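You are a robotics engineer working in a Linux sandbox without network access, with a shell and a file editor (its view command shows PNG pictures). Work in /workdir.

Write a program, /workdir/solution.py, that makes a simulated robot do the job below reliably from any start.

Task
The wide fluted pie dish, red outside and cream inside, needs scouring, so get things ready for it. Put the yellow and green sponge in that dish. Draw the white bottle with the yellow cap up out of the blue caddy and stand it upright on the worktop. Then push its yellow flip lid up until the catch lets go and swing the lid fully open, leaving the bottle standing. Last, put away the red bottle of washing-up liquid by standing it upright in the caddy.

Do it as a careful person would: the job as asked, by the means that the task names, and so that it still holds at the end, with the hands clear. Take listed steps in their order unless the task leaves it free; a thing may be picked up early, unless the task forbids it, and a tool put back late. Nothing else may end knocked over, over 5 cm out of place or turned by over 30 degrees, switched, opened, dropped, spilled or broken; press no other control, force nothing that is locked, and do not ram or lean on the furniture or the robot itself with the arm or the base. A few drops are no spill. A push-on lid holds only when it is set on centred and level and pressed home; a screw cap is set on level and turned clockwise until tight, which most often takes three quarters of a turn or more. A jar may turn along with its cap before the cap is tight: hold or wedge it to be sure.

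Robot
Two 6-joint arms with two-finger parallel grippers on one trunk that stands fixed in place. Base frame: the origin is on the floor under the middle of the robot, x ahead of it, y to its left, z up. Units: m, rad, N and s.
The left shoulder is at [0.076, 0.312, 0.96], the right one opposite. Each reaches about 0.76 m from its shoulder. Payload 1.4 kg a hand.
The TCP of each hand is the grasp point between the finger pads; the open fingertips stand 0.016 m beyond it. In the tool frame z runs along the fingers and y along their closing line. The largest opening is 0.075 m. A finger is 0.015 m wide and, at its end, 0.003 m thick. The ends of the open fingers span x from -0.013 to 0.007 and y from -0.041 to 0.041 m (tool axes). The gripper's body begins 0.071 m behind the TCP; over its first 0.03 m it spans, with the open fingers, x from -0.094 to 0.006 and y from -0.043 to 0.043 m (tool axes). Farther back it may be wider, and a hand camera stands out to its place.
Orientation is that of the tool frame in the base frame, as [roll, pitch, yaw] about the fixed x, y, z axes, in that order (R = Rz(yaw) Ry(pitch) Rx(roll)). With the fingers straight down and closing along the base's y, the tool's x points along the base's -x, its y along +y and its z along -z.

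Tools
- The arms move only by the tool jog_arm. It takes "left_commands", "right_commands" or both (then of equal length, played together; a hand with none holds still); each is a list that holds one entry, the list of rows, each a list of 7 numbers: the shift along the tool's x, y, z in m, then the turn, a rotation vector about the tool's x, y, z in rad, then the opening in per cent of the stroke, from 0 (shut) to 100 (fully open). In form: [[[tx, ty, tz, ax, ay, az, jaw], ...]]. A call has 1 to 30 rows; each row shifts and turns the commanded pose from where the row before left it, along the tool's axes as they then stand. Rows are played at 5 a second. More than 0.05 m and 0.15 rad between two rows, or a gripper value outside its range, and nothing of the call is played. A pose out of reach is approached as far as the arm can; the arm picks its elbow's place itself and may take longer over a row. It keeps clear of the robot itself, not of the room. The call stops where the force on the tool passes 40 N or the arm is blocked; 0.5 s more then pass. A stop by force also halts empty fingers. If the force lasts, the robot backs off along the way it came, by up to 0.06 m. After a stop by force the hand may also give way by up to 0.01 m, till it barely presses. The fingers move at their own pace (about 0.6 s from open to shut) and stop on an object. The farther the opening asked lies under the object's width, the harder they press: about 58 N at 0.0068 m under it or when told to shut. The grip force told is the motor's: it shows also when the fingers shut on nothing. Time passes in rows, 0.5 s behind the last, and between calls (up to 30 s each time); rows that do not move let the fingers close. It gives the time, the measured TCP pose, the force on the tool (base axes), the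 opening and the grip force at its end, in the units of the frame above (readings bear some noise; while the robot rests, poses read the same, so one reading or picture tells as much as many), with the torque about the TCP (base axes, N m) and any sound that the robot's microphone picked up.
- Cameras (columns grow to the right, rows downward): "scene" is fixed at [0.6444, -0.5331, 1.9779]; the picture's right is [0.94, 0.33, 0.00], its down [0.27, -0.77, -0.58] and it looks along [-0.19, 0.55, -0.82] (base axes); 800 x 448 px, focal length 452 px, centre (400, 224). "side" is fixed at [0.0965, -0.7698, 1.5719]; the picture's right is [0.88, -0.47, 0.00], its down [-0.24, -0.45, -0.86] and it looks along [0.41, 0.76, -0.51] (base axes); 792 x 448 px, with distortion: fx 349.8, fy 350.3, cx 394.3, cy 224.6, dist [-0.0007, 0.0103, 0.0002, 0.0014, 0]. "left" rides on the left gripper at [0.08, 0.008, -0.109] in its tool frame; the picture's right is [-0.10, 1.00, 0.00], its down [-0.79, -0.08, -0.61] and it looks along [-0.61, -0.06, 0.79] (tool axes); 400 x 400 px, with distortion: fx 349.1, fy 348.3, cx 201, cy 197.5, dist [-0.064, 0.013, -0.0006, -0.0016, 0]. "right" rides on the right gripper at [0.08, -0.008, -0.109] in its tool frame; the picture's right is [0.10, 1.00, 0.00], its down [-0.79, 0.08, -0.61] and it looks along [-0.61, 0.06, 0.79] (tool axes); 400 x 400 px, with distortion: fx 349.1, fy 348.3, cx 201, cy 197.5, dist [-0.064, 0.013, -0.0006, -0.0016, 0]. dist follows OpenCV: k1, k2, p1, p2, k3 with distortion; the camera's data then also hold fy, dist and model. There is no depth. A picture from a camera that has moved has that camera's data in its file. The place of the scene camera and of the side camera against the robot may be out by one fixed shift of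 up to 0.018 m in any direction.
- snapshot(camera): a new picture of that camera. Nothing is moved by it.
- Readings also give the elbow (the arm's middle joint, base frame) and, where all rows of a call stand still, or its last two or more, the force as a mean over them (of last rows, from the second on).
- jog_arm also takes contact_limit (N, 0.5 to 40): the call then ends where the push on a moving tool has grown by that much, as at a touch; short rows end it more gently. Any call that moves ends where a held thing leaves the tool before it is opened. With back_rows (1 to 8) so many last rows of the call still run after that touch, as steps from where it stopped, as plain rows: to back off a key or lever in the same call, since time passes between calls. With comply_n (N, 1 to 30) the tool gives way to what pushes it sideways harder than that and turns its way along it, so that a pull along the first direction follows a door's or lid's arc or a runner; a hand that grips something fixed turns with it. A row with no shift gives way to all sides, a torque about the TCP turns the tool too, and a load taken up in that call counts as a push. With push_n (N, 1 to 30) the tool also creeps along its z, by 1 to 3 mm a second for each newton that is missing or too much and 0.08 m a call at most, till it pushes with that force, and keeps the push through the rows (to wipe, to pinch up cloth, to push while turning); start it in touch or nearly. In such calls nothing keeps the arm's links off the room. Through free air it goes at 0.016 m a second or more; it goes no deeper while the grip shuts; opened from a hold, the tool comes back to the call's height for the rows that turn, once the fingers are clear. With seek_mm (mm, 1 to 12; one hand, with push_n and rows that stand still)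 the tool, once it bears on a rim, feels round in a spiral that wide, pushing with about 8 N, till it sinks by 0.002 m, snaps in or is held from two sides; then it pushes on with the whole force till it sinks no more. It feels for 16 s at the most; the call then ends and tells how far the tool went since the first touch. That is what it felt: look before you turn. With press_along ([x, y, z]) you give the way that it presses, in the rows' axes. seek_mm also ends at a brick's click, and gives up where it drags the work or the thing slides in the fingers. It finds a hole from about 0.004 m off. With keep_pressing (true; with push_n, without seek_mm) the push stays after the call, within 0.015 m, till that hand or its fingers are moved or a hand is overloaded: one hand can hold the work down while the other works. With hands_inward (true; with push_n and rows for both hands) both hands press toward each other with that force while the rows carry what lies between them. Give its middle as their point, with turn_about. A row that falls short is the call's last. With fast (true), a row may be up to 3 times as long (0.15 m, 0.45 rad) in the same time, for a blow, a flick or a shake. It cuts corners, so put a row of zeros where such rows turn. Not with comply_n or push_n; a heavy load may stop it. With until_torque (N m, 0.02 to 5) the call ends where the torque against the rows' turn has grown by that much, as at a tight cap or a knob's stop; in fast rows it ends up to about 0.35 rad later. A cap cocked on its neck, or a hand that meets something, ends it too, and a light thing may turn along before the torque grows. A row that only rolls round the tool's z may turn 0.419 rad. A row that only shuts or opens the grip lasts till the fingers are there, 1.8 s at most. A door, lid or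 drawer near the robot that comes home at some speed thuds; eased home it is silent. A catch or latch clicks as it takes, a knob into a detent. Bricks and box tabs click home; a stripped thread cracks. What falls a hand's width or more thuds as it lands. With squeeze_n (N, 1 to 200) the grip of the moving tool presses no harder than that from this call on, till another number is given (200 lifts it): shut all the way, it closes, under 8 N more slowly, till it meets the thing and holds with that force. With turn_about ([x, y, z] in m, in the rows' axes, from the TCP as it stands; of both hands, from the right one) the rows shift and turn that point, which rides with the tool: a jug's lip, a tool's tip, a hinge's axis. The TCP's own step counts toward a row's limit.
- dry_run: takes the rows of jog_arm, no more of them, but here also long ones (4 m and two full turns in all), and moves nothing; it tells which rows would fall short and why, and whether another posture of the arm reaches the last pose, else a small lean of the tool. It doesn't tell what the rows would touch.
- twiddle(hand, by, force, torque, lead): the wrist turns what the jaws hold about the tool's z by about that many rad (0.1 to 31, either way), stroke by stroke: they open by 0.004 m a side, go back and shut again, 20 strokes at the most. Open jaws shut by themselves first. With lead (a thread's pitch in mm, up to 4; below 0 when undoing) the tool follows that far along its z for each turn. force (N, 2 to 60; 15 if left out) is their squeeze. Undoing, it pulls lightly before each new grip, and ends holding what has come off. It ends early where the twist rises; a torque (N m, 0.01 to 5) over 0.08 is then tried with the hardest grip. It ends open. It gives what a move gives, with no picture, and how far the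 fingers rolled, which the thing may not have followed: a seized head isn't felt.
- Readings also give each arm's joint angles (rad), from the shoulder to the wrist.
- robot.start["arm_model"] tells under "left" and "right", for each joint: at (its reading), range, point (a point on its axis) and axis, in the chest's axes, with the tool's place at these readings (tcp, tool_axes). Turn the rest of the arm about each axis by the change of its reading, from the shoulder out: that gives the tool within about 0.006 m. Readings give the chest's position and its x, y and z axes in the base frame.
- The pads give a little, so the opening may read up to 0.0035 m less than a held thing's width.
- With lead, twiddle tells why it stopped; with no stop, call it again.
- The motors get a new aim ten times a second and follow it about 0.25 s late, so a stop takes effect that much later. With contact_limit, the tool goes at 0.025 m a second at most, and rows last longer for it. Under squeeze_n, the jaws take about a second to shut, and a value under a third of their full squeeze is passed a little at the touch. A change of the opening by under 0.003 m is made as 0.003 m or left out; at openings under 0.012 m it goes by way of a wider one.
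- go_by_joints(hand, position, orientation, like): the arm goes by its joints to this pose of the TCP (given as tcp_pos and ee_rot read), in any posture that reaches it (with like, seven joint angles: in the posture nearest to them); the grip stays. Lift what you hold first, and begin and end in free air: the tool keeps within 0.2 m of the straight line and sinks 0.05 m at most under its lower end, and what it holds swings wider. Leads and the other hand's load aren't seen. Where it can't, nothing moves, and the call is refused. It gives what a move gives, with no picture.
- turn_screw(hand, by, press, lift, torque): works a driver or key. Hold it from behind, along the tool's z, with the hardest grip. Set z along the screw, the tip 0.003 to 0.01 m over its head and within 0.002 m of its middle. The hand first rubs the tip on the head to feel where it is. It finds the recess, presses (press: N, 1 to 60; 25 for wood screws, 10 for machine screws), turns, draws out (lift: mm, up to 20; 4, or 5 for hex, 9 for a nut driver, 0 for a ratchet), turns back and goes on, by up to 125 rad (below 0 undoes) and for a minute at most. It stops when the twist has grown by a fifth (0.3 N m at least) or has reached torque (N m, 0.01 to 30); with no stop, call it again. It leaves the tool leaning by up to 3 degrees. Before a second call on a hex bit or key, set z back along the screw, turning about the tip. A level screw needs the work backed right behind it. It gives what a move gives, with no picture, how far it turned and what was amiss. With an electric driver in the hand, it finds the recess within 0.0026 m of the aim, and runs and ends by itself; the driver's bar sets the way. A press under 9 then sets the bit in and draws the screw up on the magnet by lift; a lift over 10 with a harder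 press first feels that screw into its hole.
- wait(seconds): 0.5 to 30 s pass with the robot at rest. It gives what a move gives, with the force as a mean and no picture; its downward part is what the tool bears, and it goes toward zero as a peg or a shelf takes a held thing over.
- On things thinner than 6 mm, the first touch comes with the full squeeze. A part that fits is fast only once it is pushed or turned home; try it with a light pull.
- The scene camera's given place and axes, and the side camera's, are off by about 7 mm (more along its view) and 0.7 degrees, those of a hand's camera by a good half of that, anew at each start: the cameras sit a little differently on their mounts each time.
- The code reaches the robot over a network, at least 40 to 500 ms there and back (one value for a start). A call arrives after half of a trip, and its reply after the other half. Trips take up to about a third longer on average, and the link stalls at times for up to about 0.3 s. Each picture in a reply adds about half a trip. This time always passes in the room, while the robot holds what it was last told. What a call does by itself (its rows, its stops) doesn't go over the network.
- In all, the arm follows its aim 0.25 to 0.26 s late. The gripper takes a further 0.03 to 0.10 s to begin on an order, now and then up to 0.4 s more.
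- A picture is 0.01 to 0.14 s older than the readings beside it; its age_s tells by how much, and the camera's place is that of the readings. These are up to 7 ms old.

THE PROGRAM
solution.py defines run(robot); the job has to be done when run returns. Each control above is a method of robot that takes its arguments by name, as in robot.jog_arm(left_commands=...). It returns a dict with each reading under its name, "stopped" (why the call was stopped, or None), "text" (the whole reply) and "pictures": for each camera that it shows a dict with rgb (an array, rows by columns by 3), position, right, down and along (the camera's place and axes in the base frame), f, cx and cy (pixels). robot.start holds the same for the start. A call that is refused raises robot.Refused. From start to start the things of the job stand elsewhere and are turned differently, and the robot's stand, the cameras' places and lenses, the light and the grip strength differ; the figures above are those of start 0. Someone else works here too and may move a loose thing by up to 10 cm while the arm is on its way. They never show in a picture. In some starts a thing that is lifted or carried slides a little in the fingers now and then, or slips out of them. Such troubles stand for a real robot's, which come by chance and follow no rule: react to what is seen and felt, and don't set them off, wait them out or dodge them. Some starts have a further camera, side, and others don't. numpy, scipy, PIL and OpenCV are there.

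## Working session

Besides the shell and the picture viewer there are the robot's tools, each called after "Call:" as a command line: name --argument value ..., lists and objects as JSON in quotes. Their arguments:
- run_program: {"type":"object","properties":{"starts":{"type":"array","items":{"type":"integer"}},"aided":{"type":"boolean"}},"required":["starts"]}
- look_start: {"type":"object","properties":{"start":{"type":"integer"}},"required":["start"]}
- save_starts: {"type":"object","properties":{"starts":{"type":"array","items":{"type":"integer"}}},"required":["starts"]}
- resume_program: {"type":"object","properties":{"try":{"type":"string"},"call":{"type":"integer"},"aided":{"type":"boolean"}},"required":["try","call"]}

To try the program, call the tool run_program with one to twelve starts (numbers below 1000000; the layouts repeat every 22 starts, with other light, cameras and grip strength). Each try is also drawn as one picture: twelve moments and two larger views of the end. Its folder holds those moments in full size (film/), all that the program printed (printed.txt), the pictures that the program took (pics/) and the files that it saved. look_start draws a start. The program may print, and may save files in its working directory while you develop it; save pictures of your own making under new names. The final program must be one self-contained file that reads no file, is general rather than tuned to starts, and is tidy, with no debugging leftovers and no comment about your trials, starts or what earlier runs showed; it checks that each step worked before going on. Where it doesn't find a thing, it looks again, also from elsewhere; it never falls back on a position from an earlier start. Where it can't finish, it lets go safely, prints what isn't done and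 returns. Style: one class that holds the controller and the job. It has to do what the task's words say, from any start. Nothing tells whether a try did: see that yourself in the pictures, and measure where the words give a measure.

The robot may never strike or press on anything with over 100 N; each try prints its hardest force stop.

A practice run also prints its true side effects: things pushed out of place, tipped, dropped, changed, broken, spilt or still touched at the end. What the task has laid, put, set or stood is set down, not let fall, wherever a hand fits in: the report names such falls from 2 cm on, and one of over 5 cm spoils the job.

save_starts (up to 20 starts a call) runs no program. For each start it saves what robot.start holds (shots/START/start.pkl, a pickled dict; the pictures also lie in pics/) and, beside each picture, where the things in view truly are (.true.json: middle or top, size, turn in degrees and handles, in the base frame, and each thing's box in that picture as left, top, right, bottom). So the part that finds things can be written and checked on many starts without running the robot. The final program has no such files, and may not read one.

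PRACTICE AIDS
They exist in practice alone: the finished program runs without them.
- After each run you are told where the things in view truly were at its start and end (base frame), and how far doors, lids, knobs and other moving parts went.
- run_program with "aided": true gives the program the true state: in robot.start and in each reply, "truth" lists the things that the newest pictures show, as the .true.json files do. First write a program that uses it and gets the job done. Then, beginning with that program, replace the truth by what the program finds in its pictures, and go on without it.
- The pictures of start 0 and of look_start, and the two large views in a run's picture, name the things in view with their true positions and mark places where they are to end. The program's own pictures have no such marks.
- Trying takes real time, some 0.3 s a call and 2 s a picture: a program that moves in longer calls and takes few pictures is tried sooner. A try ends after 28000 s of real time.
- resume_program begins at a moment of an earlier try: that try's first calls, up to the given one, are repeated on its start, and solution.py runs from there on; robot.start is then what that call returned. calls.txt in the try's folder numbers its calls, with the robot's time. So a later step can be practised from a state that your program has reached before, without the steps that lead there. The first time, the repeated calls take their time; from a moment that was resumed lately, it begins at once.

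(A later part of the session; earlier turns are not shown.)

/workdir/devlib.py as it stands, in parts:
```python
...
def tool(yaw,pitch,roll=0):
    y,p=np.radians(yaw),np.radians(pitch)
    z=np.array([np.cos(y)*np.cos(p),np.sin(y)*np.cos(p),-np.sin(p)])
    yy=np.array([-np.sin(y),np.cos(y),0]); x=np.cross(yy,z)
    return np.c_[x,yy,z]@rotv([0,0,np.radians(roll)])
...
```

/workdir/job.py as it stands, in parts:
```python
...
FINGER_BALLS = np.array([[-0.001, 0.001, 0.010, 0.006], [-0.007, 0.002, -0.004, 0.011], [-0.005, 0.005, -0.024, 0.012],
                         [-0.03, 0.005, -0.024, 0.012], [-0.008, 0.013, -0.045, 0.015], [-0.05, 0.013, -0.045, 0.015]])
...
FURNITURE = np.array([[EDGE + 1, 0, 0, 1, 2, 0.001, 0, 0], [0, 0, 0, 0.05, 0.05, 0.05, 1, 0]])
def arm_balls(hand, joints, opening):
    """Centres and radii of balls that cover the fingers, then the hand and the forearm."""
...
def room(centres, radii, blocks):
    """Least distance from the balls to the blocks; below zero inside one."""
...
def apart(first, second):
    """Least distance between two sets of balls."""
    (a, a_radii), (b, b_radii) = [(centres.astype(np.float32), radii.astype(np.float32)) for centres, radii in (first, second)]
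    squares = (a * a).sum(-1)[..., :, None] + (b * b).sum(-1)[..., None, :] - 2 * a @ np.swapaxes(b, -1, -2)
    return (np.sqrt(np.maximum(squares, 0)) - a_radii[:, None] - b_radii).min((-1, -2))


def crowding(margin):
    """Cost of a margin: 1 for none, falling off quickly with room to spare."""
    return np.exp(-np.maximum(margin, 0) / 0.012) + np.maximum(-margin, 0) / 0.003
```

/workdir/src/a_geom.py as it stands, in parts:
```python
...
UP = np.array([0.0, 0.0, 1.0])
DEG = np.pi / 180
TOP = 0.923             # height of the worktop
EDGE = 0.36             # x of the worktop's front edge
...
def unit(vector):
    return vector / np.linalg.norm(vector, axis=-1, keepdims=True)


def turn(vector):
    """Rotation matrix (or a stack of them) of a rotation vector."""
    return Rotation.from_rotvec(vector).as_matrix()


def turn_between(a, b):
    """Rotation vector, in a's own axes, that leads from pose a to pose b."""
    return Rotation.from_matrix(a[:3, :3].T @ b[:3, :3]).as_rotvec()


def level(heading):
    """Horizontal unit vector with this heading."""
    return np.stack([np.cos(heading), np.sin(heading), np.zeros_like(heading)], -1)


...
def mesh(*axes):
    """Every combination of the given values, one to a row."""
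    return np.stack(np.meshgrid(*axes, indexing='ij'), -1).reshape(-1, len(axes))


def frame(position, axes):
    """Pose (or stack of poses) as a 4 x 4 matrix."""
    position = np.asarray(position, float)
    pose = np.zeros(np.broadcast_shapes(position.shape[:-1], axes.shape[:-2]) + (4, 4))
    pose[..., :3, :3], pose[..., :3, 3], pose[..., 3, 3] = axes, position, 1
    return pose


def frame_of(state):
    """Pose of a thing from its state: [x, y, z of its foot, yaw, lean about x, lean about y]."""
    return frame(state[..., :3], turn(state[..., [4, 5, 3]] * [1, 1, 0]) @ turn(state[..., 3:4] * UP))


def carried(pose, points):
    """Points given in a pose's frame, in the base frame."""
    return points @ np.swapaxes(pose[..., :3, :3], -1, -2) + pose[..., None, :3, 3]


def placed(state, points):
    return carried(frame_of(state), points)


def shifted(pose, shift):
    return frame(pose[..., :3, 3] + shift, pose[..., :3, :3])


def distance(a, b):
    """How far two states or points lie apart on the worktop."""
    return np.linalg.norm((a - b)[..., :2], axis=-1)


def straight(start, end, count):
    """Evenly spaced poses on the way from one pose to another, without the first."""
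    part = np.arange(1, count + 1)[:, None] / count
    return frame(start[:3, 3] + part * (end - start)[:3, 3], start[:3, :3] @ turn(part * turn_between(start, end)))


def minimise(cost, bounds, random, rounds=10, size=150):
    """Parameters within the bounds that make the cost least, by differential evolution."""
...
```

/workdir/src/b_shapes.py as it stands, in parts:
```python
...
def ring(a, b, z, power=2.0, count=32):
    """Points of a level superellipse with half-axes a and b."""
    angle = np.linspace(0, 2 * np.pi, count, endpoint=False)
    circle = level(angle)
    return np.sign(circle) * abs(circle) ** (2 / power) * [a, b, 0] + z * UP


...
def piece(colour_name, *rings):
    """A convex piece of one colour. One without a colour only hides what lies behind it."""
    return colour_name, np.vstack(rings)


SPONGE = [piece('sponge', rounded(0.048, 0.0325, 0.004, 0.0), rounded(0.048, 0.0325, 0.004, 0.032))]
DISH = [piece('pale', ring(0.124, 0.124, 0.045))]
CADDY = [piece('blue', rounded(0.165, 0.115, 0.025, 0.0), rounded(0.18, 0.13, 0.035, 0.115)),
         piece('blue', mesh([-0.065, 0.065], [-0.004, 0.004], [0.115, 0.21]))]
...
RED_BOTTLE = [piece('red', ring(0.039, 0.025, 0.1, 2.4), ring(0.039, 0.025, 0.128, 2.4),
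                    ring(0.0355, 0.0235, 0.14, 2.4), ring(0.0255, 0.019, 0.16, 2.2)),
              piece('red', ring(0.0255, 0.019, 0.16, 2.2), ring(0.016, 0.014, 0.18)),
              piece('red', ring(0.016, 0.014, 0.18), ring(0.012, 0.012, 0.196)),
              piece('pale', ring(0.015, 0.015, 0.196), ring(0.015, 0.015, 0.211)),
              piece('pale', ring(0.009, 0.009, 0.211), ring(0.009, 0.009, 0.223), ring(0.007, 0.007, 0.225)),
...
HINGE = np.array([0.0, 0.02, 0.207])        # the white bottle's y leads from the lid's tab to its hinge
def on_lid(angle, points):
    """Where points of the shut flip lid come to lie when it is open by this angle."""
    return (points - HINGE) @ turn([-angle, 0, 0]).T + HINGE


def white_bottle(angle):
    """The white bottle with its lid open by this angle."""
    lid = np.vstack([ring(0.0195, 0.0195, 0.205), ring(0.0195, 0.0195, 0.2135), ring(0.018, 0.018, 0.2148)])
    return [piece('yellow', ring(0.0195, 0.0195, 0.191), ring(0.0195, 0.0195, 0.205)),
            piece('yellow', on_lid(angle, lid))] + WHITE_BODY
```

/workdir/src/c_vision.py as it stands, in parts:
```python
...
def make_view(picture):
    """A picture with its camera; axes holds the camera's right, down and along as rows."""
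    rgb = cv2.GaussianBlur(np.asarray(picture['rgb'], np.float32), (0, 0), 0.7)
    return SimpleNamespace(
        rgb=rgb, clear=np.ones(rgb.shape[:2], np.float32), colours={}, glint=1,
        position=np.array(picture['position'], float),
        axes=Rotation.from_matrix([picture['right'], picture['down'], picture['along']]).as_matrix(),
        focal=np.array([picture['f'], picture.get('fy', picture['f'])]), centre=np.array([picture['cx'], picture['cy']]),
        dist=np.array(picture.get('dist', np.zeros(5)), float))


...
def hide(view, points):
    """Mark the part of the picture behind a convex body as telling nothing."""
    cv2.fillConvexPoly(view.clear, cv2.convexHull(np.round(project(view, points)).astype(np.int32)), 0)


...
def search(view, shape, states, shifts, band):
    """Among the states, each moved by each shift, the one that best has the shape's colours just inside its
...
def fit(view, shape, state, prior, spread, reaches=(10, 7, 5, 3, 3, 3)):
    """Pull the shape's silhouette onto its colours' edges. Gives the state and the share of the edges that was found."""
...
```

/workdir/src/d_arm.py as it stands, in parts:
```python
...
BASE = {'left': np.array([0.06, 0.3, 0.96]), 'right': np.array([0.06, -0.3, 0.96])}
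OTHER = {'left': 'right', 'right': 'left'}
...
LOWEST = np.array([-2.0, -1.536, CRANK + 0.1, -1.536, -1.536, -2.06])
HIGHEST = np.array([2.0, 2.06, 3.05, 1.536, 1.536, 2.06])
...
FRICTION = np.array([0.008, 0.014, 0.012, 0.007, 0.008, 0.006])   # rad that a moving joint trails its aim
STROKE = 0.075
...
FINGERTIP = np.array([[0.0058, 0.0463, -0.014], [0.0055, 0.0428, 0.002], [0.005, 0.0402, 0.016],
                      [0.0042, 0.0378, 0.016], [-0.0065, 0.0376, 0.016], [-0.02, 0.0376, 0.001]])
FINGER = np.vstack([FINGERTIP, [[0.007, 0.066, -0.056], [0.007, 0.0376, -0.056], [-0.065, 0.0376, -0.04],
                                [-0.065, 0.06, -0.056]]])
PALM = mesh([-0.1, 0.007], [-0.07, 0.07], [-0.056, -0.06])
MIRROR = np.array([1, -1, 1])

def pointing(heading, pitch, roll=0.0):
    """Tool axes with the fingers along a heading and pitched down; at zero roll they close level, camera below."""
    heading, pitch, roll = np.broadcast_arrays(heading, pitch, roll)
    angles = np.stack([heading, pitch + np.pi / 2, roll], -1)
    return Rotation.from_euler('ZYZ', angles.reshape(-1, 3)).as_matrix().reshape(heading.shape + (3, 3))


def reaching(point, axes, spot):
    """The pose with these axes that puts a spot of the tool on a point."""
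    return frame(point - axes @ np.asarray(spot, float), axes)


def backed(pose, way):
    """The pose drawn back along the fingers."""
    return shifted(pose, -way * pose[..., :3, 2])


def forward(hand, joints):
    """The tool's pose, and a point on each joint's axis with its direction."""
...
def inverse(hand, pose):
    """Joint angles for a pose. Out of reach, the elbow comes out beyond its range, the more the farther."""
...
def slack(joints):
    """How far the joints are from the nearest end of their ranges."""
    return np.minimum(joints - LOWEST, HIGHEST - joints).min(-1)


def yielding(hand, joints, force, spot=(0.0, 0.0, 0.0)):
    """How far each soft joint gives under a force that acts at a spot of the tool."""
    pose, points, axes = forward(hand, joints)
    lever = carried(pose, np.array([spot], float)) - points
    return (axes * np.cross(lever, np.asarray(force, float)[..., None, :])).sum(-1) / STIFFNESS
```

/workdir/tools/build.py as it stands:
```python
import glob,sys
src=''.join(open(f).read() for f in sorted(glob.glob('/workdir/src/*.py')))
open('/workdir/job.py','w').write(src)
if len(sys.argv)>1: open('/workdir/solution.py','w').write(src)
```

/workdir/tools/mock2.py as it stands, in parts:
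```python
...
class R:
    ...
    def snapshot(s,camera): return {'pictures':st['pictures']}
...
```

View /workdir/view/p.png

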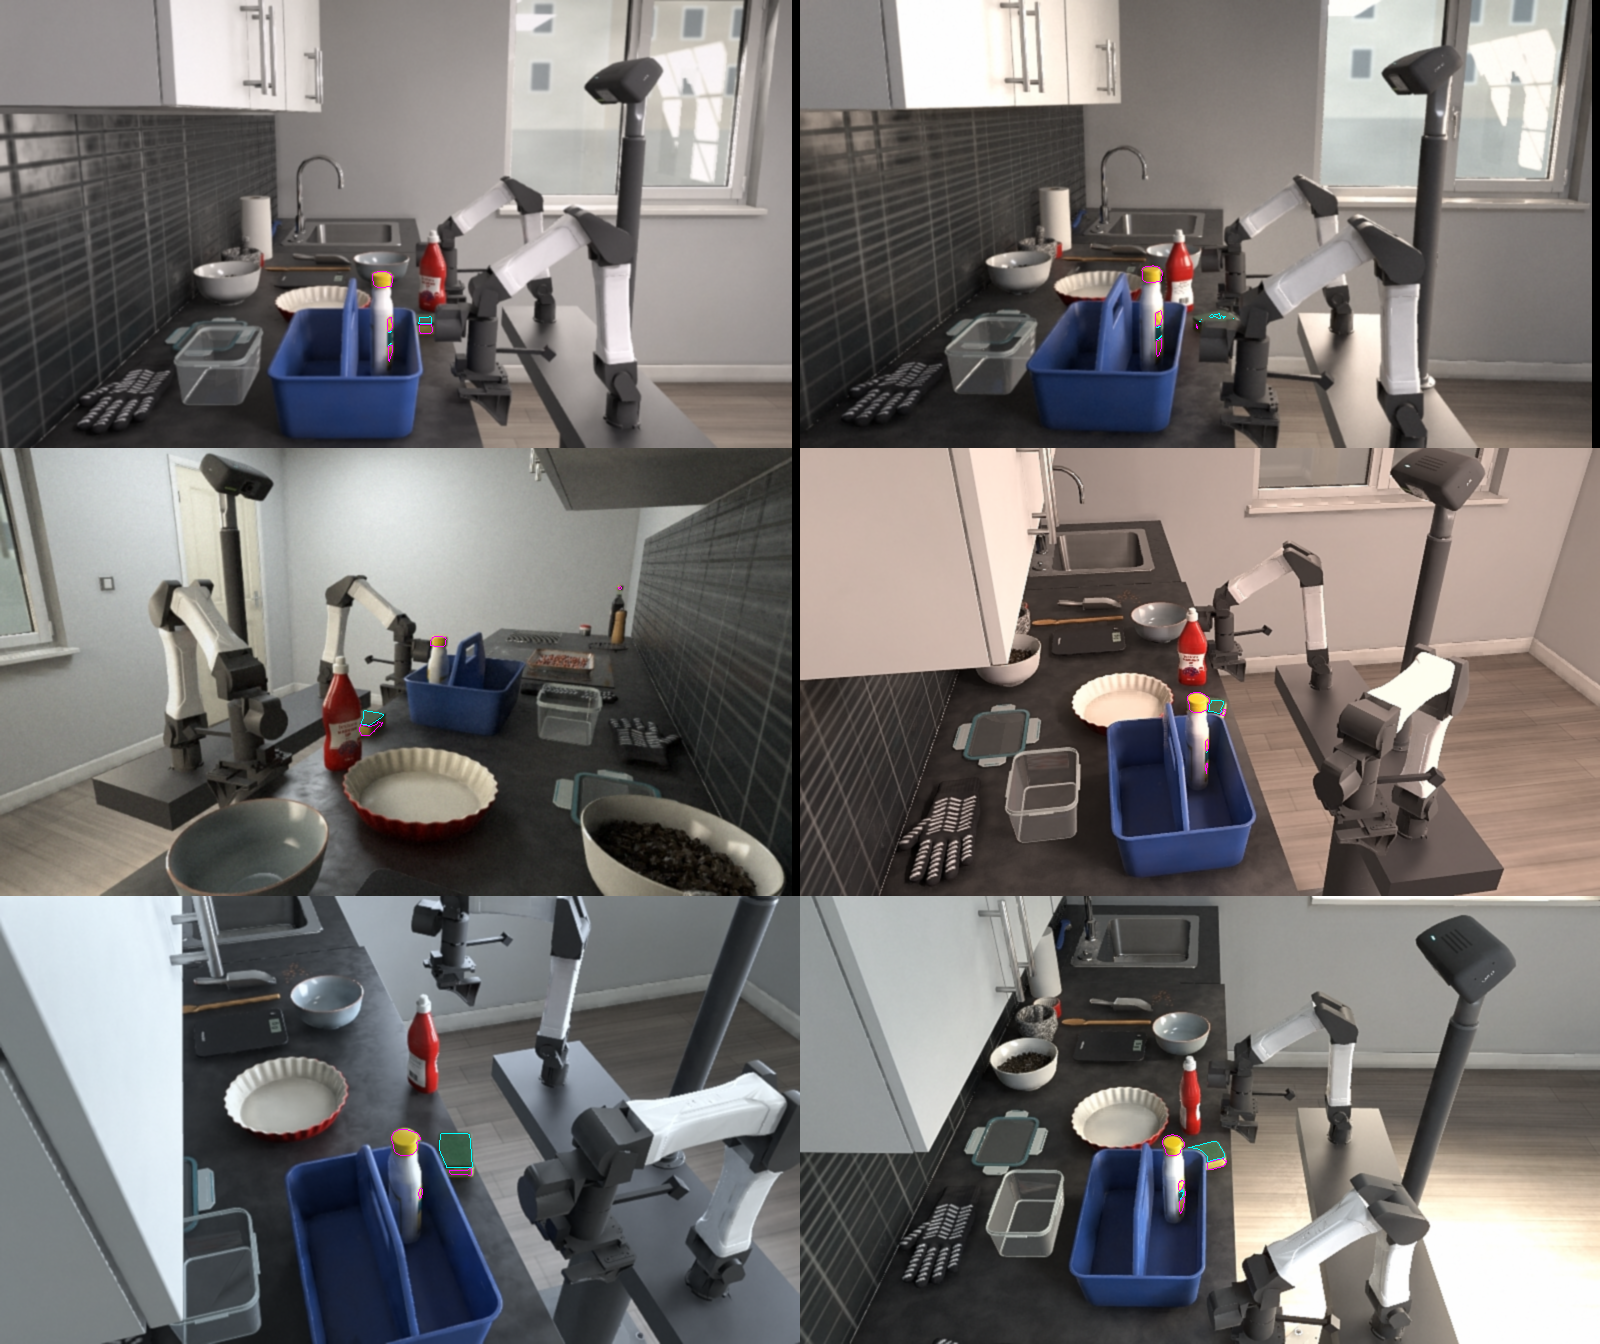

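```bash
cd /workdir && python3 - <<'E'
s=open('src/b_shapes.py').read()
s+='''# shape, band, yaws: its silhouette, the width of the strip along it that is searched, and the yaws to try
# blocks: what it takes up, as [half length, half width, corner radius, height, wall or 0 if solid]
# height, spot, pitches, width, squeeze: where it is gripped, with which spot of the tool, and how
# weight, middle, hull: its weight, the height at which that acts, and points on its outside
THINGS = {
    'white bottle': SimpleNamespace(
        shape=white_bottle(0), band=0.005, yaws=np.array([0]),
        blocks=[[0.04, 0.023, 0.018, 0.16, 0], [0.028, 0.022, 0.021, 0.215, 0]],
        height=0.203, spot=(-0.007, 0, -0.002), pitches=(-5, 15), width=0.039, squeeze=200,
        weight=6.5, middle=0.095, hull=np.vstack([ring(0.04, 0.023, z, 2.4, 8) for z in (0, 0.07, 0.14)])),
    'red bottle': SimpleNamespace(
        shape=RED_BOTTLE, band=0.005, yaws=np.arange(0, 180, 30),
        blocks=[[0.039, 0.025, 0.02, 0.15, 0], [0.025, 0.019, 0.018, 0.175, 0], [0.015, 0.015, 0.015, 0.226, 0]],
        height=0.203, spot=(-0.007, 0, -0.002), pitches=(-8, 15), width=0.03, squeeze=200,
        weight=5.0, middle=0.085, hull=np.vstack([ring(0.039, 0.025, z, 2.4, 8) for z in (0, 0.065, 0.13)])),
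    'caddy': SimpleNamespace(
        shape=CADDY, band=0.012, yaws=np.array([0, -15, 15]), height=0.115,
        blocks=[[0.176, 0.126, 0.03, 0.118, 0.01], [0.17, 0.005, 0.002, 0.14, 0], [0.125, 0.005, 0.002, 0.18, 0],
                [0.085, 0.005, 0.002, 0.212, 0]]),
    'dish': SimpleNamespace(
        shape=DISH, band=0.008, yaws=np.array([0]), height=0.045, blocks=[[0.118, 0.118, 0.118, 0.046, 0.018]]),
    'sponge': SimpleNamespace(
        shape=SPONGE, band=0.007, yaws=np.arange(0, 180, 20), blocks=[[0.048, 0.033, 0.004, 0.032, 0]],
        height=0.02, spot=(0, 0, 0), pitches=(35, 100), width=0.055, squeeze=10,
        weight=0.0, middle=0.016, hull=mesh([-0.048, 0, 0.048], [-0.032, 0.032], [0.0]))}

# Where things are set down: the floor's height, how high a thing has to be lifted to get in or out, and the bounds of
# its place (x and y in the site's frame), of how far it may lean, and of how far short of that place it may hover.
SITES = {
    'worktop': SimpleNamespace(floor=0.0, lift=0.045, bounds=[(EDGE + 0.08, 0.6), (-0.5, 0.3), (0, 0), (0, 0)]),
    'dish': SimpleNamespace(floor=0.008, lift=0.07, bounds=[(-0.035, 0.035), (-0.035, 0.035), (0, 30 * DEG), (0, 0.07)]),
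    'caddy': SimpleNamespace(floor=0.004, lift=0.15, bounds=[(-0.12, 0.12), (-0.066, -0.06), (0, 10 * DEG), (0, 0)])}


'''
open('src/b_shapes.py','w').write(s)
s=open('src/c_vision.py').read()
s=s.replace('''    rgb = cv2.GaussianBlur(np.asarray(picture['rgb'], np.float32), (0, 0), 0.7)
''','''    rgb = cv2.GaussianBlur(np.asarray(picture['rgb'], np.float32), (0, 0), 0.7)
    pixels = rgb[::4, ::4].reshape(-1, 3) + 1
    grey = pixels[(pixels.min(1) > 0.65 * pixels.max(1)) & (pixels.max(1) < 245)]
    rgb /= np.median(np.vstack([grey / grey.mean(1, keepdims=True), np.ones((100, 3))]), 0)
''')
s+='''def find(view, thing, known=None, heights=(0.0,)):
    """State of a thing that stands near a known state, or anywhere on the worktop; None if the picture doesn't show it."""
    if known is None:
        steps = np.arange(-0.08, 0.08, 0.008)
        states = mesh(np.arange(EDGE + 0.06, 0.9, 0.16), np.arange(-0.64, 0.6, 0.16), [TOP], (thing.yaws - 90) * DEG, [0], [0])
    else:
        steps = np.arange(-0.12, 0.121, 0.006)
        states = known + np.outer(thing.yaws * DEG, np.eye(6)[3])
    score, state = search(view, thing.shape, states, mesh(steps, steps, heights), thing.band)
    spread = [0.02, 0.02, np.ptp(heights) / 4, 0.3 if len(thing.yaws) > 1 else 0, 0, 0]
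    state, support = fit(view, thing.shape, state, state, spread, (4, 3, 3))
    return state if score > 0.25 and support > 0.35 else None


def locate(view, shape, height, guess, yaws, reach):
    """State of a thing that a hand's camera sees from close by, within reach of a guess; and how well it fits.

    The hand's readings are some degrees off, so the thing may seem to lean; its point at the given height counts."""
    shape = [(name, points - height * UP) for name, points in shape]
    guess = guess + np.r_[height * UP, 0, 0, 0]
    ray = unit(guess[:3] - view.position)
    across = unit(np.cross(ray, view.axes[0]))
    steps = np.arange(-reach, reach + 1e-6, 0.004)
    shifts = mesh(steps, steps, np.linspace(-reach, reach, 5)) @ np.array([across, np.cross(ray, across), ray])
    _, state = search(view, shape, guess + np.outer(yaws * DEG, np.eye(6)[3]), shifts, 0.005)
    prior = np.r_[guess[:3], state[3:]]
    state, support = fit(view, shape, state, prior, [0.03, 0.03, 0.03, 0.3 if len(yaws) > 1 else 0.1, 0.06, 0.06])
    return np.r_[state[:3] - height * UP, state[3], 0, 0], support


'''
open('src/c_vision.py','w').write(s)
E
cat > src/z1_motion.py <<'E'
# ---------------------------------------------------------------- the controller and the job

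class Job:
    """Things are kept where the scene camera sees them; each arm has an offset from there to its own readings."""

    def __init__(self, robot):
        self.robot = robot
        self.reading = dict(robot.start)
        self.random = np.random.default_rng(0)
        self.things = {}
        self.unsure = set(THINGS)       # things that have to be seen again before their place is relied on
        self.lid = 0.0                  # the flip lid's angle when it was last seen
        self.border = None              # y beyond which other things may stand on the worktop
        self.arms = {}
        for hand in BASE:
            pose = self.pose(hand)
            # model: each joint's friction, each joint's steady offset, and the weight in the hand
            self.arms[hand] = SimpleNamespace(
                aim=pose, goal=inverse(hand, pose), sense=np.zeros(6), jaw=100.0, force=np.zeros(3), spot=np.zeros(3),
                model=np.r_[FRICTION, np.zeros(7)], doubt=np.diag(np.r_[0.6 * FRICTION, 0.3 * FRICTION, 0] ** 2),
                offset=np.zeros(3), mount=np.zeros(6), holds=None, grip=None)

    # ---- readings

    def pose(self, hand):
        axes = Rotation.from_euler('xyz', self.reading[hand + '_ee_rot']).as_matrix()
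        return frame(self.reading[hand + '_tcp_pos'], axes)

    def joints(self, hand):
        return inverse(hand, self.pose(hand))

    def gap(self, hand):
        return self.reading[hand + '_finger_gap']

    def target(self, hand):
        """The pose that the tool was last sent to."""
        return forward(hand, self.arms[hand].goal)[0]

    def miss(self, hand):
        return (self.pose(hand) - self.target(hand))[:3, 3]

    # ---- moving

    def jog(self, hand, rows, **options):
        arm = self.arms[hand]
        rows = [[*map(float, row), arm.jaw] for row in rows]
        self.reading.update(self.robot.jog_arm(**{hand + '_commands': [rows]}, **options))
        if self.reading['stopped']:
            arm.aim, arm.goal, arm.force = self.pose(hand), self.joints(hand), np.zeros(3)
            raise RuntimeError(f"the {hand} arm stopped: {self.reading['stopped']}")

    def play(self, hand, goals, force=None):
        """Lead the joints through the goals, one a row, aiming off for friction and for the force on the tool.

        Without a force the move is through free air, and where it ends teaches the arm's model."""
        arm, free = self.arms[hand], force is None
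        force = -arm.model[12] * UP if free else force
        goals = np.atleast_2d(goals)
        if slack(goals).min() < -0.02:
            raise RuntimeError(f'a pose is out of reach of the {hand} arm')
        forces = np.linspace(force if free else arm.force, force, len(goals) + 1)[1:]
        rows, before = [], self.joints(hand)
        for goal, give in zip(goals, yielding(hand, goals, forces, arm.spot)):
            moves = abs(goal - before) > 0.002
            arm.sense, before = np.where(moves, np.sign(goal - before), arm.sense), np.where(moves, goal, before)
            aim = forward(hand, np.clip(goal - give + arm.sense * arm.model[:6] + arm.model[6:12], LOWEST, HIGHEST))[0]
            way = max(np.linalg.norm((aim - arm.aim)[:3, 3]) / 0.049, np.linalg.norm(turn_between(arm.aim, aim)) / 0.148)
            for pose in straight(arm.aim, aim, int(way) + 1):
                rows.append([*(pose - arm.aim)[:3, 3] @ arm.aim[:3, :3], *turn_between(arm.aim, pose)])
                arm.aim = pose
        arm.goal, arm.force = goals[-1], force
        rows.append(np.zeros(6))
        for first in range(0, len(rows), 30):
            self.jog(hand, rows[first:first + 30])
        if arm.holds and self.gap(hand) < 0.4 * THINGS[arm.holds].width:
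            raise RuntimeError(f'the {arm.holds} has left the {hand} hand')
        if free:
            self.learn(hand)

    def learn(self, hand):
        """Kalman step on the arm's model, from how far the resting joints stand off their aims."""
        arm, joints = self.arms[hand], self.joints(hand)
        rows = np.c_[np.diag(arm.sense), np.eye(6), -yielding(hand, joints, -UP, arm.spot)]
        arm.doubt += np.diag(np.r_[0.08 * FRICTION, 0.15 * FRICTION, 0] ** 2)
        gain = arm.doubt @ rows.T @ np.linalg.inv(rows @ arm.doubt @ rows.T + np.diag((0.3 * FRICTION) ** 2))
        arm.model += gain @ np.clip(inverse(hand, arm.aim) - joints - rows @ arm.model, -0.05, 0.05)
        arm.doubt -= gain @ rows @ arm.doubt

    def bear(self, hand, weight):
        """Tell the arm's model what the hand is expected to bear from now on."""
        arm = self.arms[hand]
        arm.doubt[12, :] = arm.doubt[:, 12] = 0
        arm.model[12], arm.doubt[12, 12] = weight, (0.15 * weight) ** 2

    def line(self, hand, pose, step=0.025, force=None):
        """Move the tool straight to a pose, slowing down at the end."""
        start = self.target(hand)
        way = np.linalg.norm((pose - start)[:3, 3]) + 0.2 * np.linalg.norm(turn_between(start, pose))
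        poses = straight(start, pose, 4 * (int(way / step) + 1))
        self.play(hand, inverse(hand, poses[[*range(2, len(poses), 4), -1]]), force)

    def swing(self, hand, *postures, step=0.11):
        """Move the joints evenly through these postures."""
        corners = np.array([self.arms[hand].goal, *postures])
        ways = np.r_[0, np.cumsum(abs(np.diff(corners, axis=0)).max(1) + 1e-6)]
        stops = np.linspace(0, ways[-1], int(ways[-1] / step) + 2)[1:]
        self.play(hand, np.transpose([np.interp(stops, ways, angles) for angles in corners.T]))

    def settle(self, hand, within=0.0015):
        """In free air, aim again until the tool reads where it should be."""
        for _ in range(3):
            if np.linalg.norm(self.miss(hand)) > within:
                self.play(hand, self.arms[hand].goal)

    def jaws(self, hand, opening, squeeze=200):
        self.arms[hand].jaw = 100 * opening / STROKE
        self.jog(hand, np.zeros((3, 6)), squeeze_n=squeeze)

    def travel(self, hand, pose):
        """Move to a pose by a way that keeps clear of the things and of the other arm, and keeps a bottle upright."""
        arm, other = self.arms[hand], OTHER[hand]
        start, end = arm.goal, inverse(hand, pose)
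        if abs(end - start).max() < 0.01:
            return
        centres, radii = arm_balls(other, self.joints(other), self.gap(other))
        obstacle = centres + arm.offset - self.arms[other].offset, radii

        def corners(detours):
            bends = np.c_[np.zeros((len(detours), 6)), detours, np.zeros((len(detours), 6))]
            return np.linspace(start, end, 4) + bends.reshape(-1, 4, 6)

        def margins(detours, count):
            ends = corners(detours)
            joints = np.linspace(ends[:, :-1], ends[:, 1:], count + 1)[1:]
            margin = np.minimum(self.margin(hand, joints, self.gap(hand), arm.holds, arm.model[12]),
                                apart(arm_balls(hand, joints, self.gap(hand)), obstacle))
            if arm.holds:
                load = forward(hand, joints)[0] @ np.linalg.inv(arm.grip)
                margin = np.minimum(margin, self.load_margin(hand, arm.holds, load, worktop=True))
                if arm.holds != 'sponge':
                    margin = np.minimum(margin, 0.2 * (25 * DEG - np.arccos(np.clip(load[..., 2, 2], -1, 1))))
            return margin

        def cost(detours):
            length = np.linalg.norm(np.diff(corners(detours), axis=1), axis=2).sum(1)
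            return crowding(margins(detours, 8) - 0.02).mean((0, 2)) + 0.04 * length

        detours = np.zeros(12)
        for spread in (0.3, 0.6, 1.0):
            if margins(detours[None], 20).min() > (0.04 if spread == 0.3 else 0.005):
                break
            detours, _ = minimise(cost, [(-spread, spread)] * 12, self.random, rounds=12, size=50)
        margin = margins(detours[None], 20)
        if margin.min() < min(0, margin[0, 0, 0] - 0.003, margin[-1, 0, -1] - 0.003):
            raise RuntimeError(f'there is no clear way for the {hand} arm')
        self.swing(hand, *corners(detours[None])[0, 1:], step=0.07 if arm.holds else 0.11)

    def park(self, hand, heading=0.0, pitch=30 * DEG):
        """Bring a hand back from the worktop, facing it."""
        pose = frame(BASE[hand] + 0.23 * level(heading) + 0.22 * UP, pointing(heading, pitch))
        if self.target(hand)[0, 3] < EDGE - 0.05 and not self.arms[hand].holds and self.border is None:
            self.swing(hand, inverse(hand, pose))
        else:
            self.travel(hand, pose)

E
cat > src/z2_look.py <<'E'
    # ---- looking

    def picture(self, camera):
        return self.robot.snapshot(camera=camera)['pictures'][camera]

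    def calibrate(self, hand, picture):
        """Find how the hand's camera sits on its mount from where it shows the open fingertips. Tells if that worked."""
        pose, view = self.pose(hand), make_view(picture)
        view.position, view.axes = (view.position - pose[:3, 3]) @ pose[:3, :3], view.axes @ pose[:3, :3]
        tips, steps = [piece('dark', FINGERTIP), piece('dark', FINGERTIP * MIRROR)], np.arange(-0.009, 0.0091, 0.0015)
        _, state = search(view, tips, np.zeros((1, 6)), mesh(steps, steps, steps) @ view.axes, 0.0015)
        state, support = fit(view, tips, state, np.zeros(6), [0.006] * 3 + [0.008] * 3)
        if support > 0.5:
            self.arms[hand].mount = state
        return support > 0.5

    def hand_view(self, hand):
        view, pose = make_view(self.picture(hand)), self.pose(hand)
        mend = pose @ np.linalg.inv(pose @ frame_of(self.arms[hand].mount))
        view.position, view.axes, view.glint = carried(mend, view.position[None])[0], view.axes @ mend[:3, :3].T, 17
        finger = FINGER + [0, (self.gap(hand) - STROKE) / 2, 0]
        for part in (finger, finger * MIRROR, PALM):
            hide(view, carried(pose, part))
        view.clear = cv2.erode(view.clear, np.ones((5, 5), np.uint8))
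        return view

    def known(self, hand, name):
        """A thing's state in terms of one arm's readings."""
        return self.things[name] + np.r_[self.arms[hand].offset, 0, 0, 0]

    def site_of(self, name):
        """What a thing stands on."""
        x, y, _ = abs(carried(np.linalg.inv(frame_of(self.things['caddy'])), self.things[name][None, :3])[0])
        if x < 0.18 and y < 0.13:
            return 'caddy'
        return 'dish' if distance(self.things[name], self.things['dish']) < 0.12 else 'worktop'

    def survey(self, least=0.0):
        """Find the things with the scene camera. Gives the names of those that have moved by more than least."""
        view, moved = make_view(self.picture('scene')), set()
        disc = ring(1, 1, 0, count=12) @ view.axes
        for hand, arm in self.arms.items():
            for centre, radius in zip(*arm_balls(hand, self.joints(hand), self.gap(hand))):
                hide(view, centre - arm.offset + (radius + 0.008) * disc)
            if arm.holds:
                self.things[arm.holds][:3] = (self.pose(hand) @ np.linalg.inv(arm.grip))[:3, 3] - arm.offset
        for name, thing in THINGS.items():
            if all(arm.holds != name for arm in self.arms.values()):
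                state = find(view, thing, self.things[name]) if name in self.things else None
                if state is None and name in self.unsure:
                    state = find(view, thing)
                if state is not None:
                    self.unsure.discard(name)
                    if name not in self.things or distance(state, self.things[name]) >= least:
                        self.things[name] = state
                        moved.add(name)
            if name in self.things and name not in self.unsure and name.endswith('bottle'):
                for _, points in thing.shape:
                    hide(view, placed(self.things[name], points * [1.15, 1.15, 1.01]))
        return moved

    def look_for(self, name):
        """Search the worktop for a thing with the hands' cameras."""
        for hand, inward in (('right', 1), ('left', -1)):
            for heading, pitch in mesh(inward * np.array([25, 50, 0]), [55, 35]) * DEG:
                self.park(hand, heading, pitch)
                state = find(self.hand_view(hand), THINGS[name], heights=np.linspace(-0.04, 0.04, 5))
                if state is not None:
                    self.things[name] = np.r_[(state[:3] - self.arms[hand].offset)[:2], TOP, state[3:]]
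                    self.unsure.discard(name)
                    self.park(hand)
                    return
            self.park(hand)
        raise RuntimeError(f'the {name} is nowhere to be seen')

    def take_stock(self):
        """With the hands out of the way, find where everything is."""
        self.survey()
        for name in sorted(self.unsure):
            self.look_for(name)
        for name in ('sponge', 'white bottle', 'red bottle'):
            self.things[name][2] = TOP + SITES[self.site_of(name)].floor

    def sight(self, hand, name, reach):
        """Look at a thing with a hand's camera and set that arm's offset by it. Gives by how much that changed."""
        thing, guess = THINGS[name], self.known(hand, name)
        shape = white_bottle(self.lid) if name == 'white bottle' else thing.shape
        yaws = thing.yaws if reach > 0.03 else np.array([0])
        state, support = locate(self.hand_view(hand), shape, thing.height, guess, yaws, reach)
        if support < 0.3:
            self.unsure.add(name)
            raise RuntimeError(f'the {hand} camera does not show the {name} where it should be')
        self.arms[hand].offset += (state - guess)[:3]
        self.things[name][3] = state[3]
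        return np.linalg.norm((state - guess)[:3])

    def see_lid(self):
        """Measure how far the flip lid is open, with the right camera."""
        view, guess = self.hand_view('right'), self.known('right', 'white bottle')
        steps = np.arange(-0.008, 0.0081, 0.002)
        shifts = mesh(steps, steps, steps)
        angles = np.arange(0, 151, 10) * DEG
        self.lid = angles[np.argmax([search(view, white_bottle(a)[:2], guess[None], shifts, 0.002)[0] for a in angles])]

E
cat > src/z3_plan.py <<'E'
    # ---- planning; these take stacks of choices and give a stack of margins for each

    def blocks(self, hand, without):
        """What an arm has to keep clear of on the worktop."""
        rows = [[*self.known(hand, name)[[0, 1, 3]], *block]
                for name in self.things if name != without for block in THINGS[name].blocks]
        if self.border is not None:
            rows.append([EDGE + 1, self.border + self.arms[hand].offset[1] - 1, 0, 0.97, 1, 0.001, 0.09, 0])
        if self.lid and without != 'white bottle':
            rows.append([*placed(self.known(hand, 'white bottle'), 1.7 * HINGE[None])[0, :2], 0, 0.02, 0.02, 0.02, 0.24, 0])
        return rows

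    def margin(self, hand, joints, opening, handled=None, weight=0.0):
        """How clear the arm is of the things, of the furniture and of the ends of its joints' ranges."""
        centres, radii = arm_balls(hand, joints, opening)
        centres = centres - self.arms[hand].offset * UP
        first = 2 * len(FINGER_BALLS) if handled else 0
        aims = joints - yielding(hand, joints, -weight * UP) if weight else joints
        return np.minimum.reduce([room(centres, radii, self.blocks(hand, handled)), 0.15 * slack(aims),
                                  room(centres[..., first:, :], radii[first:], FURNITURE)])

    def load_margin(self, hand, name, poses, worktop=False):
        """How clear a carried thing is of the others."""
        points = carried(poses, THINGS[name].hull) - self.arms[hand].offset * UP
        return room(points, 0.0, self.blocks(hand, name) + list(FURNITURE if worktop else []))

    def grip_on(self, name, state, heading, pitch):
        """The tool's pose in a thing's own frame. The sponge is taken across its width, towards its near end."""
        thing, heading = THINGS[name], heading - state[..., 3]
        point = thing.height * UP
        if name == 'sponge':
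            heading = np.round(heading / np.pi) * np.pi
            point = point - 0.012 * level(heading)
        return reaching(point, pointing(heading, pitch), thing.spot)

    def landing(self, hand, name, site, grip, choice):
        """A gripped thing's poses over a site and on it, for a choice of [x, y, lean, way short, the hand's heading]."""
        x, y, lean, short, heading = choice.T
        origin = self.known(hand, site) if site in THINGS else np.r_[(TOP + self.arms[hand].offset) * UP, 0, 0, 0]
        foot = placed(origin, np.stack([x, y, SITES[site].floor + 0 * x], -1).reshape(-1, 3)).reshape(x.shape + (3,))
        upright = turn((heading - np.arctan2(-grip[..., 0, 1], grip[..., 1, 1]))[..., None] * UP)
        leaning = turn(lean[..., None] * level(heading - np.pi / 2)) @ upright
        foot_up = foot + 0.045 * np.sin(lean)[..., None] * UP
        hover = frame(foot_up + SITES[site].lift * UP - short[..., None] * level(heading), leaning)
        return hover, frame(foot_up, leaning) if name == 'sponge' else frame(foot, upright)

    def taking_margins(self, hand, name, site, state, grip):
        thing, pose = THINGS[name], frame_of(state) @ grip
        empty = np.stack([backed(pose, way) for way in (0, 0.04, 0.1)])
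        laden = np.stack([shifted(pose, part * SITES[site].lift * UP) for part in (0.5, 1)])
        return np.concatenate([self.margin(hand, inverse(hand, empty), STROKE, name),
                               self.margin(hand, inverse(hand, laden), thing.width, name, thing.weight)])

    def setting_margins(self, hand, name, site, grip, choice):
        thing, (hover, end) = THINGS[name], self.landing(hand, name, site, grip, choice)
        poses = np.stack([hover, 0.7 * hover + 0.3 * end, 0.35 * hover + 0.65 * end, end])
        empty = np.stack([backed(end @ grip, way) for way in (0, 0.04, 0.08)])
        margins = [self.margin(hand, inverse(hand, poses @ grip), thing.width, name, thing.weight),
                   self.margin(hand, inverse(hand, empty), STROKE, name), self.load_margin(hand, name, poses)]
        if site == 'worktop':
            rows = np.array(self.blocks(hand, name)) * [1, 1, 1, 1, 1, 1, 1, 0]
            margins.append(room(carried(end, thing.hull), 0.02, rows)[None])
            if name == 'white bottle':
                state = state_of(end) - np.r_[self.arms[hand].offset, 0, 0, 0]
                margins.append(self.lid_margins(state, np.tile(np.mean(LID_CHOICES, 1), (len(state), 1))))
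        return np.concatenate(margins)

    def lid_grips(self, choice):
        """In the white bottle's frame: the left hand's hold, and the right hand's poses by fingertip point and pitch."""
        height, pitch, slant = choice.T
        hold = reaching(height[..., None] * UP, pointing(0.0, pitch), (0, 0, 0.008))
        return hold, lambda point, dip: reaching(point, pointing(np.pi / 2 + slant, dip, np.pi / 2), NAIL)

    def lid_margins(self, state, choice):
        hold, touch = self.lid_grips(choice)
        left, right = (frame_of(state + np.r_[self.arms[hand].offset, 0, 0, 0]) for hand in ('left', 'right'))
        holds = inverse('left', np.stack([backed(left @ hold, way) for way in (0, 0.04, 0.09)]))
        flips = inverse('right', np.stack([right @ touch(*pose) for pose in (
            (np.array([0, -0.08, 0.2]), 0.0), (np.array([0, -0.02, 0.26]), 0.0), lid_arc(0.0), lid_arc(165 * DEG))]))
        holder, radii = arm_balls('left', holds[0], STROKE)
        holder = holder + self.arms['right'].offset - self.arms['left'].offset
        return np.concatenate([self.margin('left', holds, STROKE, 'white bottle'),
                               self.margin('right', flips, 0.0, 'white bottle'),
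                               apart(arm_balls('right', flips, 0.0), (holder, radii))])

    def choose(self, rate, bounds, rounds=10):
        """The choice with the most room and the least dislike. Gives it with its cost and its least margin."""
        def cost(choices):
            margins, dislike = rate(choices)
            return crowding(margins).sum(0) + dislike

        choice, least = minimise(cost, bounds, self.random, rounds)
        return choice, least, rate(choice[None])[0].min()

    def rate_setting(self, hand, name, site, grip, choice):
        x, y, lean, short, _ = choice.T
        dislike = (lean / (40 * DEG)) ** 2 + short + (x * x + y * y) / 0.06 ** 2 * (site == 'dish')
        return self.setting_margins(hand, name, site, grip, choice), dislike

    def plan_carry(self, name, legs):
        """Plan to carry a thing leg by leg, each given as (hand, site). Gives the first grip, the cost and the margin."""
        bounds = [bound for _, site in legs
                  for bound in [HEADINGS, np.array(THINGS[name].pitches) * DEG, *SITES[site].bounds, HEADINGS]]

        def rate(choices):
            state, source, margins, dislike = self.things[name], self.site_of(name), [], 0
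            for (hand, site), choice in zip(legs, np.split(choices, len(legs), 1)):
                offset = np.r_[self.arms[hand].offset, 0, 0, 0]
                grip = self.grip_on(name, state, choice[:, 0], choice[:, 1])
                setting = self.rate_setting(hand, name, site, grip, choice[:, 2:])
                margins += [self.taking_margins(hand, name, source, state + offset, grip), setting[0]]
                dislike = dislike + setting[1]
                state, source = state_of(self.landing(hand, name, site, grip, choice[:, 2:])[1]) - offset, site
            return np.concatenate(margins), dislike

        choice, cost, margin = self.choose(rate, bounds, rounds=14 * len(legs))
        return SimpleNamespace(hand=legs[0][0], site=legs[0][1], cost=cost, margin=margin, choice=choice,
                               grip=self.grip_on(name, self.things[name], *choice[:2]))

E
cat >> src/a_geom.py <<'E'
E
python3 - <<'E'
s=open('/workdir/src/a_geom.py').read()
s=s.replace('''def carried(pose''','''def state_of(pose):
    """State of a thing that stands upright at this pose."""
    yaw = np.arctan2(pose[..., 1, :1], pose[..., 0, :1])
    return np.concatenate([pose[..., :3, 3], yaw, 0 * yaw, 0 * yaw], -1)


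def carried(pose''',1)
open('/workdir/src/a_geom.py','w').write(s)
s=open('/workdir/src/b_shapes.py').read()
s=s.replace('''def white_bottle(angle)''','''def lid_arc(angle):
    """Point under the lid at which a fingertip swings it at this angle, and the pitch of the fingers there."""
    radius = np.interp(angle, [10 * DEG, 60 * DEG], [0.033, 0.027])
    return on_lid(angle, HINGE + [0, -radius, 0.003]), np.interp(angle, [10 * DEG, 120 * DEG], [10 * DEG, 25 * DEG])


def white_bottle(angle)''',1)
s=s.rstrip('\n')+'''
HEADINGS = (-110 * DEG, 110 * DEG)

# Bounds of the left hand's height and pitch on the white bottle, and of the right hand's slant to the lid.
LID_CHOICES = [(0.1, 0.13), (6 * DEG, 24 * DEG), (-20 * DEG, 20 * DEG)]


'''
open('/workdir/src/b_shapes.py','w').write(s)
s=open('/workdir/src/d_arm.py').read()
s=s.replace('''MIRROR = ''','''NAIL = (-0.0015, 0.0, 0.016)        # the end of the shut fingers
MIRROR = ''',1)
open('/workdir/src/d_arm.py','w').write(s)
E
python3 tools/build.py
cat > tools/p1.py <<'E'
from dims import *
KEY=dict(white='white bottle',red='red bottle')
class R:
    Refused=Exception
def mk(i):
    s,T=load(i); r=R(); r.start=s; j=Job(r); j.things={KEY.get(k,k):v for k,v in T.items()}
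    j.border=min(T[k][1] for k in('dish','red','sponge'))-0.14
    return j
def show(p): 
    c=p.choice.reshape(-1,7)*[1/DEG,1/DEG,1000,1000,1/DEG,1000,1/DEG]
    return f"{p.hand[0]} {p.cost:5.2f} m={p.margin*1e3:3.0f} {np.round(c).astype(int).ravel()}"
if __name__=='__main__':
  for i in range(int(sys.argv[1]),int(sys.argv[2])):
    j=mk(i); t=time.time()
    print(i,'sponge',*[show(j.plan_carry('sponge',[(h,'dish')])) for h in BASE],f'{time.time()-t:.1f}s'); t=time.time()
    j.things['sponge'][:2]=j.things['dish'][:2]
    p=j.plan_carry('white bottle',[('left','worktop')]); print('   white',show(p),f'{time.time()-t:.1f}s')
    j.things['white bottle']=state_of(j.landing('left','white bottle','worktop',p.grip,p.choice[2:])[1]); j.lid=150*DEG
    print('   red',*[show(j.plan_carry('red bottle',[(h,'caddy')])) for h in BASE],flush=True)
E
export OMP_NUM_THREADS=1; (python3 tools/p1.py 0 11 > /tmp/a.txt 2>&1 & python3 tools/p1.py 11 22 > /tmp/b.txt 2>&1; wait; cat /tmp/a.txt /tmp/b.txt)
```

```text
0 sponge l  3.50 m= 10 [-110   63  -10  -22   30   37  -27] r 82.82 m=-61 [ 49  84   9 -29  30  47  13] 0.5s
   white l  0.68 m= 25 [-21  15 440 -89   0   0   2] 0.5s
   red l  0.93 m= 23 [ -31    1 -102  -63    0    0  -10] r  0.54 m= 28 [ 38   4 102 -65  10   0   9]
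1 sponge l  3.78 m=  5 [-82  59 -19 -28  30  39 -37] r 38.82 m=-67 [ 12  76  18 -16  30  13  33] 0.4s
   white l  0.59 m= 28 [-10  14 440 -18   0   0   5] 0.4s
   red l  0.32 m= 33 [-25  13 -99 -63   0   0  -3] r  0.98 m= 20 [  0   2 109 -66  10   0  29]
2 sponge l 55.47 m=-27 [-30  47  -3 -35  27  39 -40] r 21.09 m=-25 [100  80   2 -35  30  59 -20] 0.4s
   white l  0.96 m= 19 [-12  12 440 -97   0   0  -2] 0.6s
   red l  0.76 m= 23 [-38   8  93 -63   0   0  11] r  0.69 m= 22 [ 37   7 110 -63  10   0   4]
3 sponge l 12.01 m= -8 [-75  53  34 -35  30  31 -34] r  2.79 m=  7 [57 51  8  9 18 35 40] 0.4s
   white l  0.49 m= 28 [-10  15 440 -19   0   0   4] 0.4s
   red l  0.66 m= 23 [-49  13 118 -63   0   0  17] r  1.24 m= 18 [ 29   1 120 -66  10   0  39]
4 sponge l 13.17 m= -8 [-110   64   18  -24   30   37  -34] r 18.85 m=-44 [107  49   4  -3  16  46 -19] 0.4s
   white l  0.97 m= 24 [-20  13 440 -25   0   0   3] 0.5s
   red l  0.38 m= 33 [-46  15  97 -63   1   0  19] r  0.71 m= 27 [-17  10 105 -66  10   0  44]
5 sponge l 69.21 m=-42 [ 25  39  35  35  30  70 -45] r  2.52 m= 10 [  5  57  14   8  25  40 -46] 0.4s
   white l  0.50 m= 28 [ -14   13  440 -107    0    0   -1] 0.4s
   red l  0.86 m= 26 [-51   1  60 -64   1   0  13] r  0.71 m= 25 [-35  12 109 -63  10   0  36]
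6 sponge l 290.27 m=-96 [ 28  35 -35 -35  30  70 -44] r  1.13 m= 22 [ 51  56   2 -10  18  32   5] 0.4s
   white l  0.55 m= 27 [ -16   10  440 -136    0    0   -3] 0.4s
   red l  9.10 m= -8 [-25  -8  34 -66   2   0   6] r  0.76 m= 21 [ 32  11 117 -63   8   0  25]
7 sponge l  3.69 m=  8 [-25  59 -25  16  30  36 -28] r 19.49 m=-48 [ 55  43 -11  -2   5  35  18] 0.4s
   white l  0.43 m= 28 [-12  15 441 -82   0   0   1] 0.5s
   red l  1.52 m= 16 [-29  -8  82 -66   0   0  -7] r  0.97 m= 21 [ 15   4 111 -66  10   0  39]
8 sponge l 129.95 m=-52 [-95  35 -33 -35  28  70 -48] r 15.98 m= -9 [ 13  65   3 -14  17   9   5] 0.4s
   white l  1.46 m= 14 [ -7   9 440 -96   0   0  -2] 0.4s
   red l  0.47 m= 33 [-27   7  35 -63   0   0   4] r  0.43 m= 30 [  0   9  95 -63   9   0  10]
9 sponge l 91.85 m=-54 [-110   44   35   35   25   70  -42] r  0.78 m= 25 [  1  56   6  15  12   4 -17] 0.4s
   white l  0.55 m= 21 [ -27   10  440 -133    0    0   -2] 0.6s
   red l 20.94 m=-28 [ -52   -8 -112  -66    7    0   -7] r  0.45 m= 30 [ -3   9  99 -63  10   0  18]
10 sponge l 45.26 m=-29 [-106   43  -35   35   30   70  -42] r  3.65 m=  6 [-38  52 -15 -15  22  22  28] 0.4s
   white l  0.69 m= 28 [-14  15 440 -82   0   0   2] 0.5s
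   red l  0.73 m= 23 [-34   7  37 -63   0   0   0] r  0.49 m= 30 [ 33   7 100 -64  10   0  16]
11 sponge l 89.37 m=-49 [-41  40 -35 -35  30  70 -42] r 73.38 m=-63 [109  80 -16 -25  30  51 -18] 0.5s
   white l  0.52 m= 25 [ -19    6  440 -170    0    0   -5] 0.6s
   red l 53.10 m=-55 [-36  -8  -2 -66   2   0  -8] r  0.41 m= 30 [  9   9  99 -64   9   0  13]
12 sponge l  2.86 m=  7 [-87  55  20 -15  25  38 -35] r  0.75 m= 25 [-86  53  17  -1   8   1   2] 0.4s
   white l  0.64 m= 24 [-22  15 440 -94   0   0   1] 0.6s
   red l  0.94 m= 23 [-40   0 -74 -63   0   0   4] r  0.71 m= 24 [-39  14 105 -64  10   0  46]
13 sponge l 111.65 m=-49 [ 33  35  35  35  25  70 -44] r  1.89 m= 15 [ 31  54 -16  -5  18  14  23] 0.4s
   white l  0.58 m= 27 [ -16   11  440 -124    0    0   -2] 0.5s
   red l  1.10 m= 20 [-35  -3 -46 -66   0   0  11] r  0.55 m= 28 [-16  14 102 -65  10   0  34]
14 sponge l 84.37 m=-42 [-78  40 -35  35  30  70 -44] r  3.29 m= 10 [ 21  60 -15  21  30  40 -43] 0.4s
   white l  0.71 m= 27 [ -14   10  440 -121    0    0   -3] 0.4s
   red l  0.76 m= 23 [-48   4  65 -63   0   0  -5] r  0.42 m= 30 [ 20   9  99 -63  10   0  12]
15 sponge l 215.60 m=-112 [ -2  35  35 -35  30  70 -55] r  1.40 m=  6 [ -6  58  11 -11  12   3 -38] 0.4s
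   white l  1.28 m= 14 [ -21    6  440 -235    0    0  -31] 0.5s
   red l 134.25 m=-107 [-64  -8 -44 -66   4   0  -7] r  0.31 m= 33 [-23  12  99 -63   0   0   5]
16 sponge l 102.31 m=-54 [107  35 -35  35  16  70 -39] r  1.65 m= 13 [-45  49  -6   6  14  30 -40] 0.4s
   white l  1.37 m= 14 [ -11   14  461 -134    0    0  -20] 0.4s
   red l  1.93 m= 14 [-26  -8  72 -66   0   0  -8] r  0.37 m= 32 [ 30  10  99 -63   5   0   7]
17 sponge l 134.03 m=-64 [ 47  40 -35 -35  25  70 -43] r  1.61 m= 15 [  2  50 -10  -8  15  23 -41] 0.4s
   white l  0.82 m= 20 [ -29   11  440 -132    0    0   -3] 0.5s
   red l  0.97 m= 21 [-42  -5   2 -66   0   0   2] r  0.39 m= 31 [ -6   9  99 -63   6   0  14]
18 sponge l 20.22 m=-17 [-69  50  34  35  30  38 -40] r 58.24 m=-54 [76 82 10 20 30 38 15] 0.4s
   white l  0.76 m= 24 [ -6  15 440   0   0   0   7] 0.5s
   red l  0.33 m= 33 [-22  15 -96 -63   0   0  -3] r  1.09 m= 17 [ 13   0 107 -66  10   0  27]
19 sponge l 44.35 m=-20 [-53  47 -28  35  29  40 -55] r 62.30 m=-50 [ 78  76 -10  -3  22  21  20] 0.4s
   white l  1.40 m= 14 [ -4   9 457 -38   0   0  -4] 0.5s
   red l  0.41 m= 33 [-15   8  88 -63   1   0   0] r  0.44 m= 30 [ 25   9  99 -63  10   0  15]
20 sponge l  1.87 m= 15 [-68  61   5  13  29  42 -24] r 93.42 m=-66 [-78  69 -17  35  30  38  21] 0.4s
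   white l  0.58 m= 25 [-20  15 440 -18   0   0   7] 0.5s
   red l  0.33 m= 34 [-41  12  98 -63   0   0   7] r  0.89 m= 22 [ 18   6 112 -66  10   0  50]
21 sponge l 68.47 m=-41 [-83  40  35  35  30  69 -49] r  1.95 m=  8 [26 65 -5 13 18  2 17] 0.4s
   white l  0.75 m= 26 [ -19   13  440 -107    0    0    0] 0.7s
   red l  0.76 m= 27 [-29  -1 -51 -66   0   0   0] r  0.44 m= 30 [ -2   9  98 -63  10   0  15]
```

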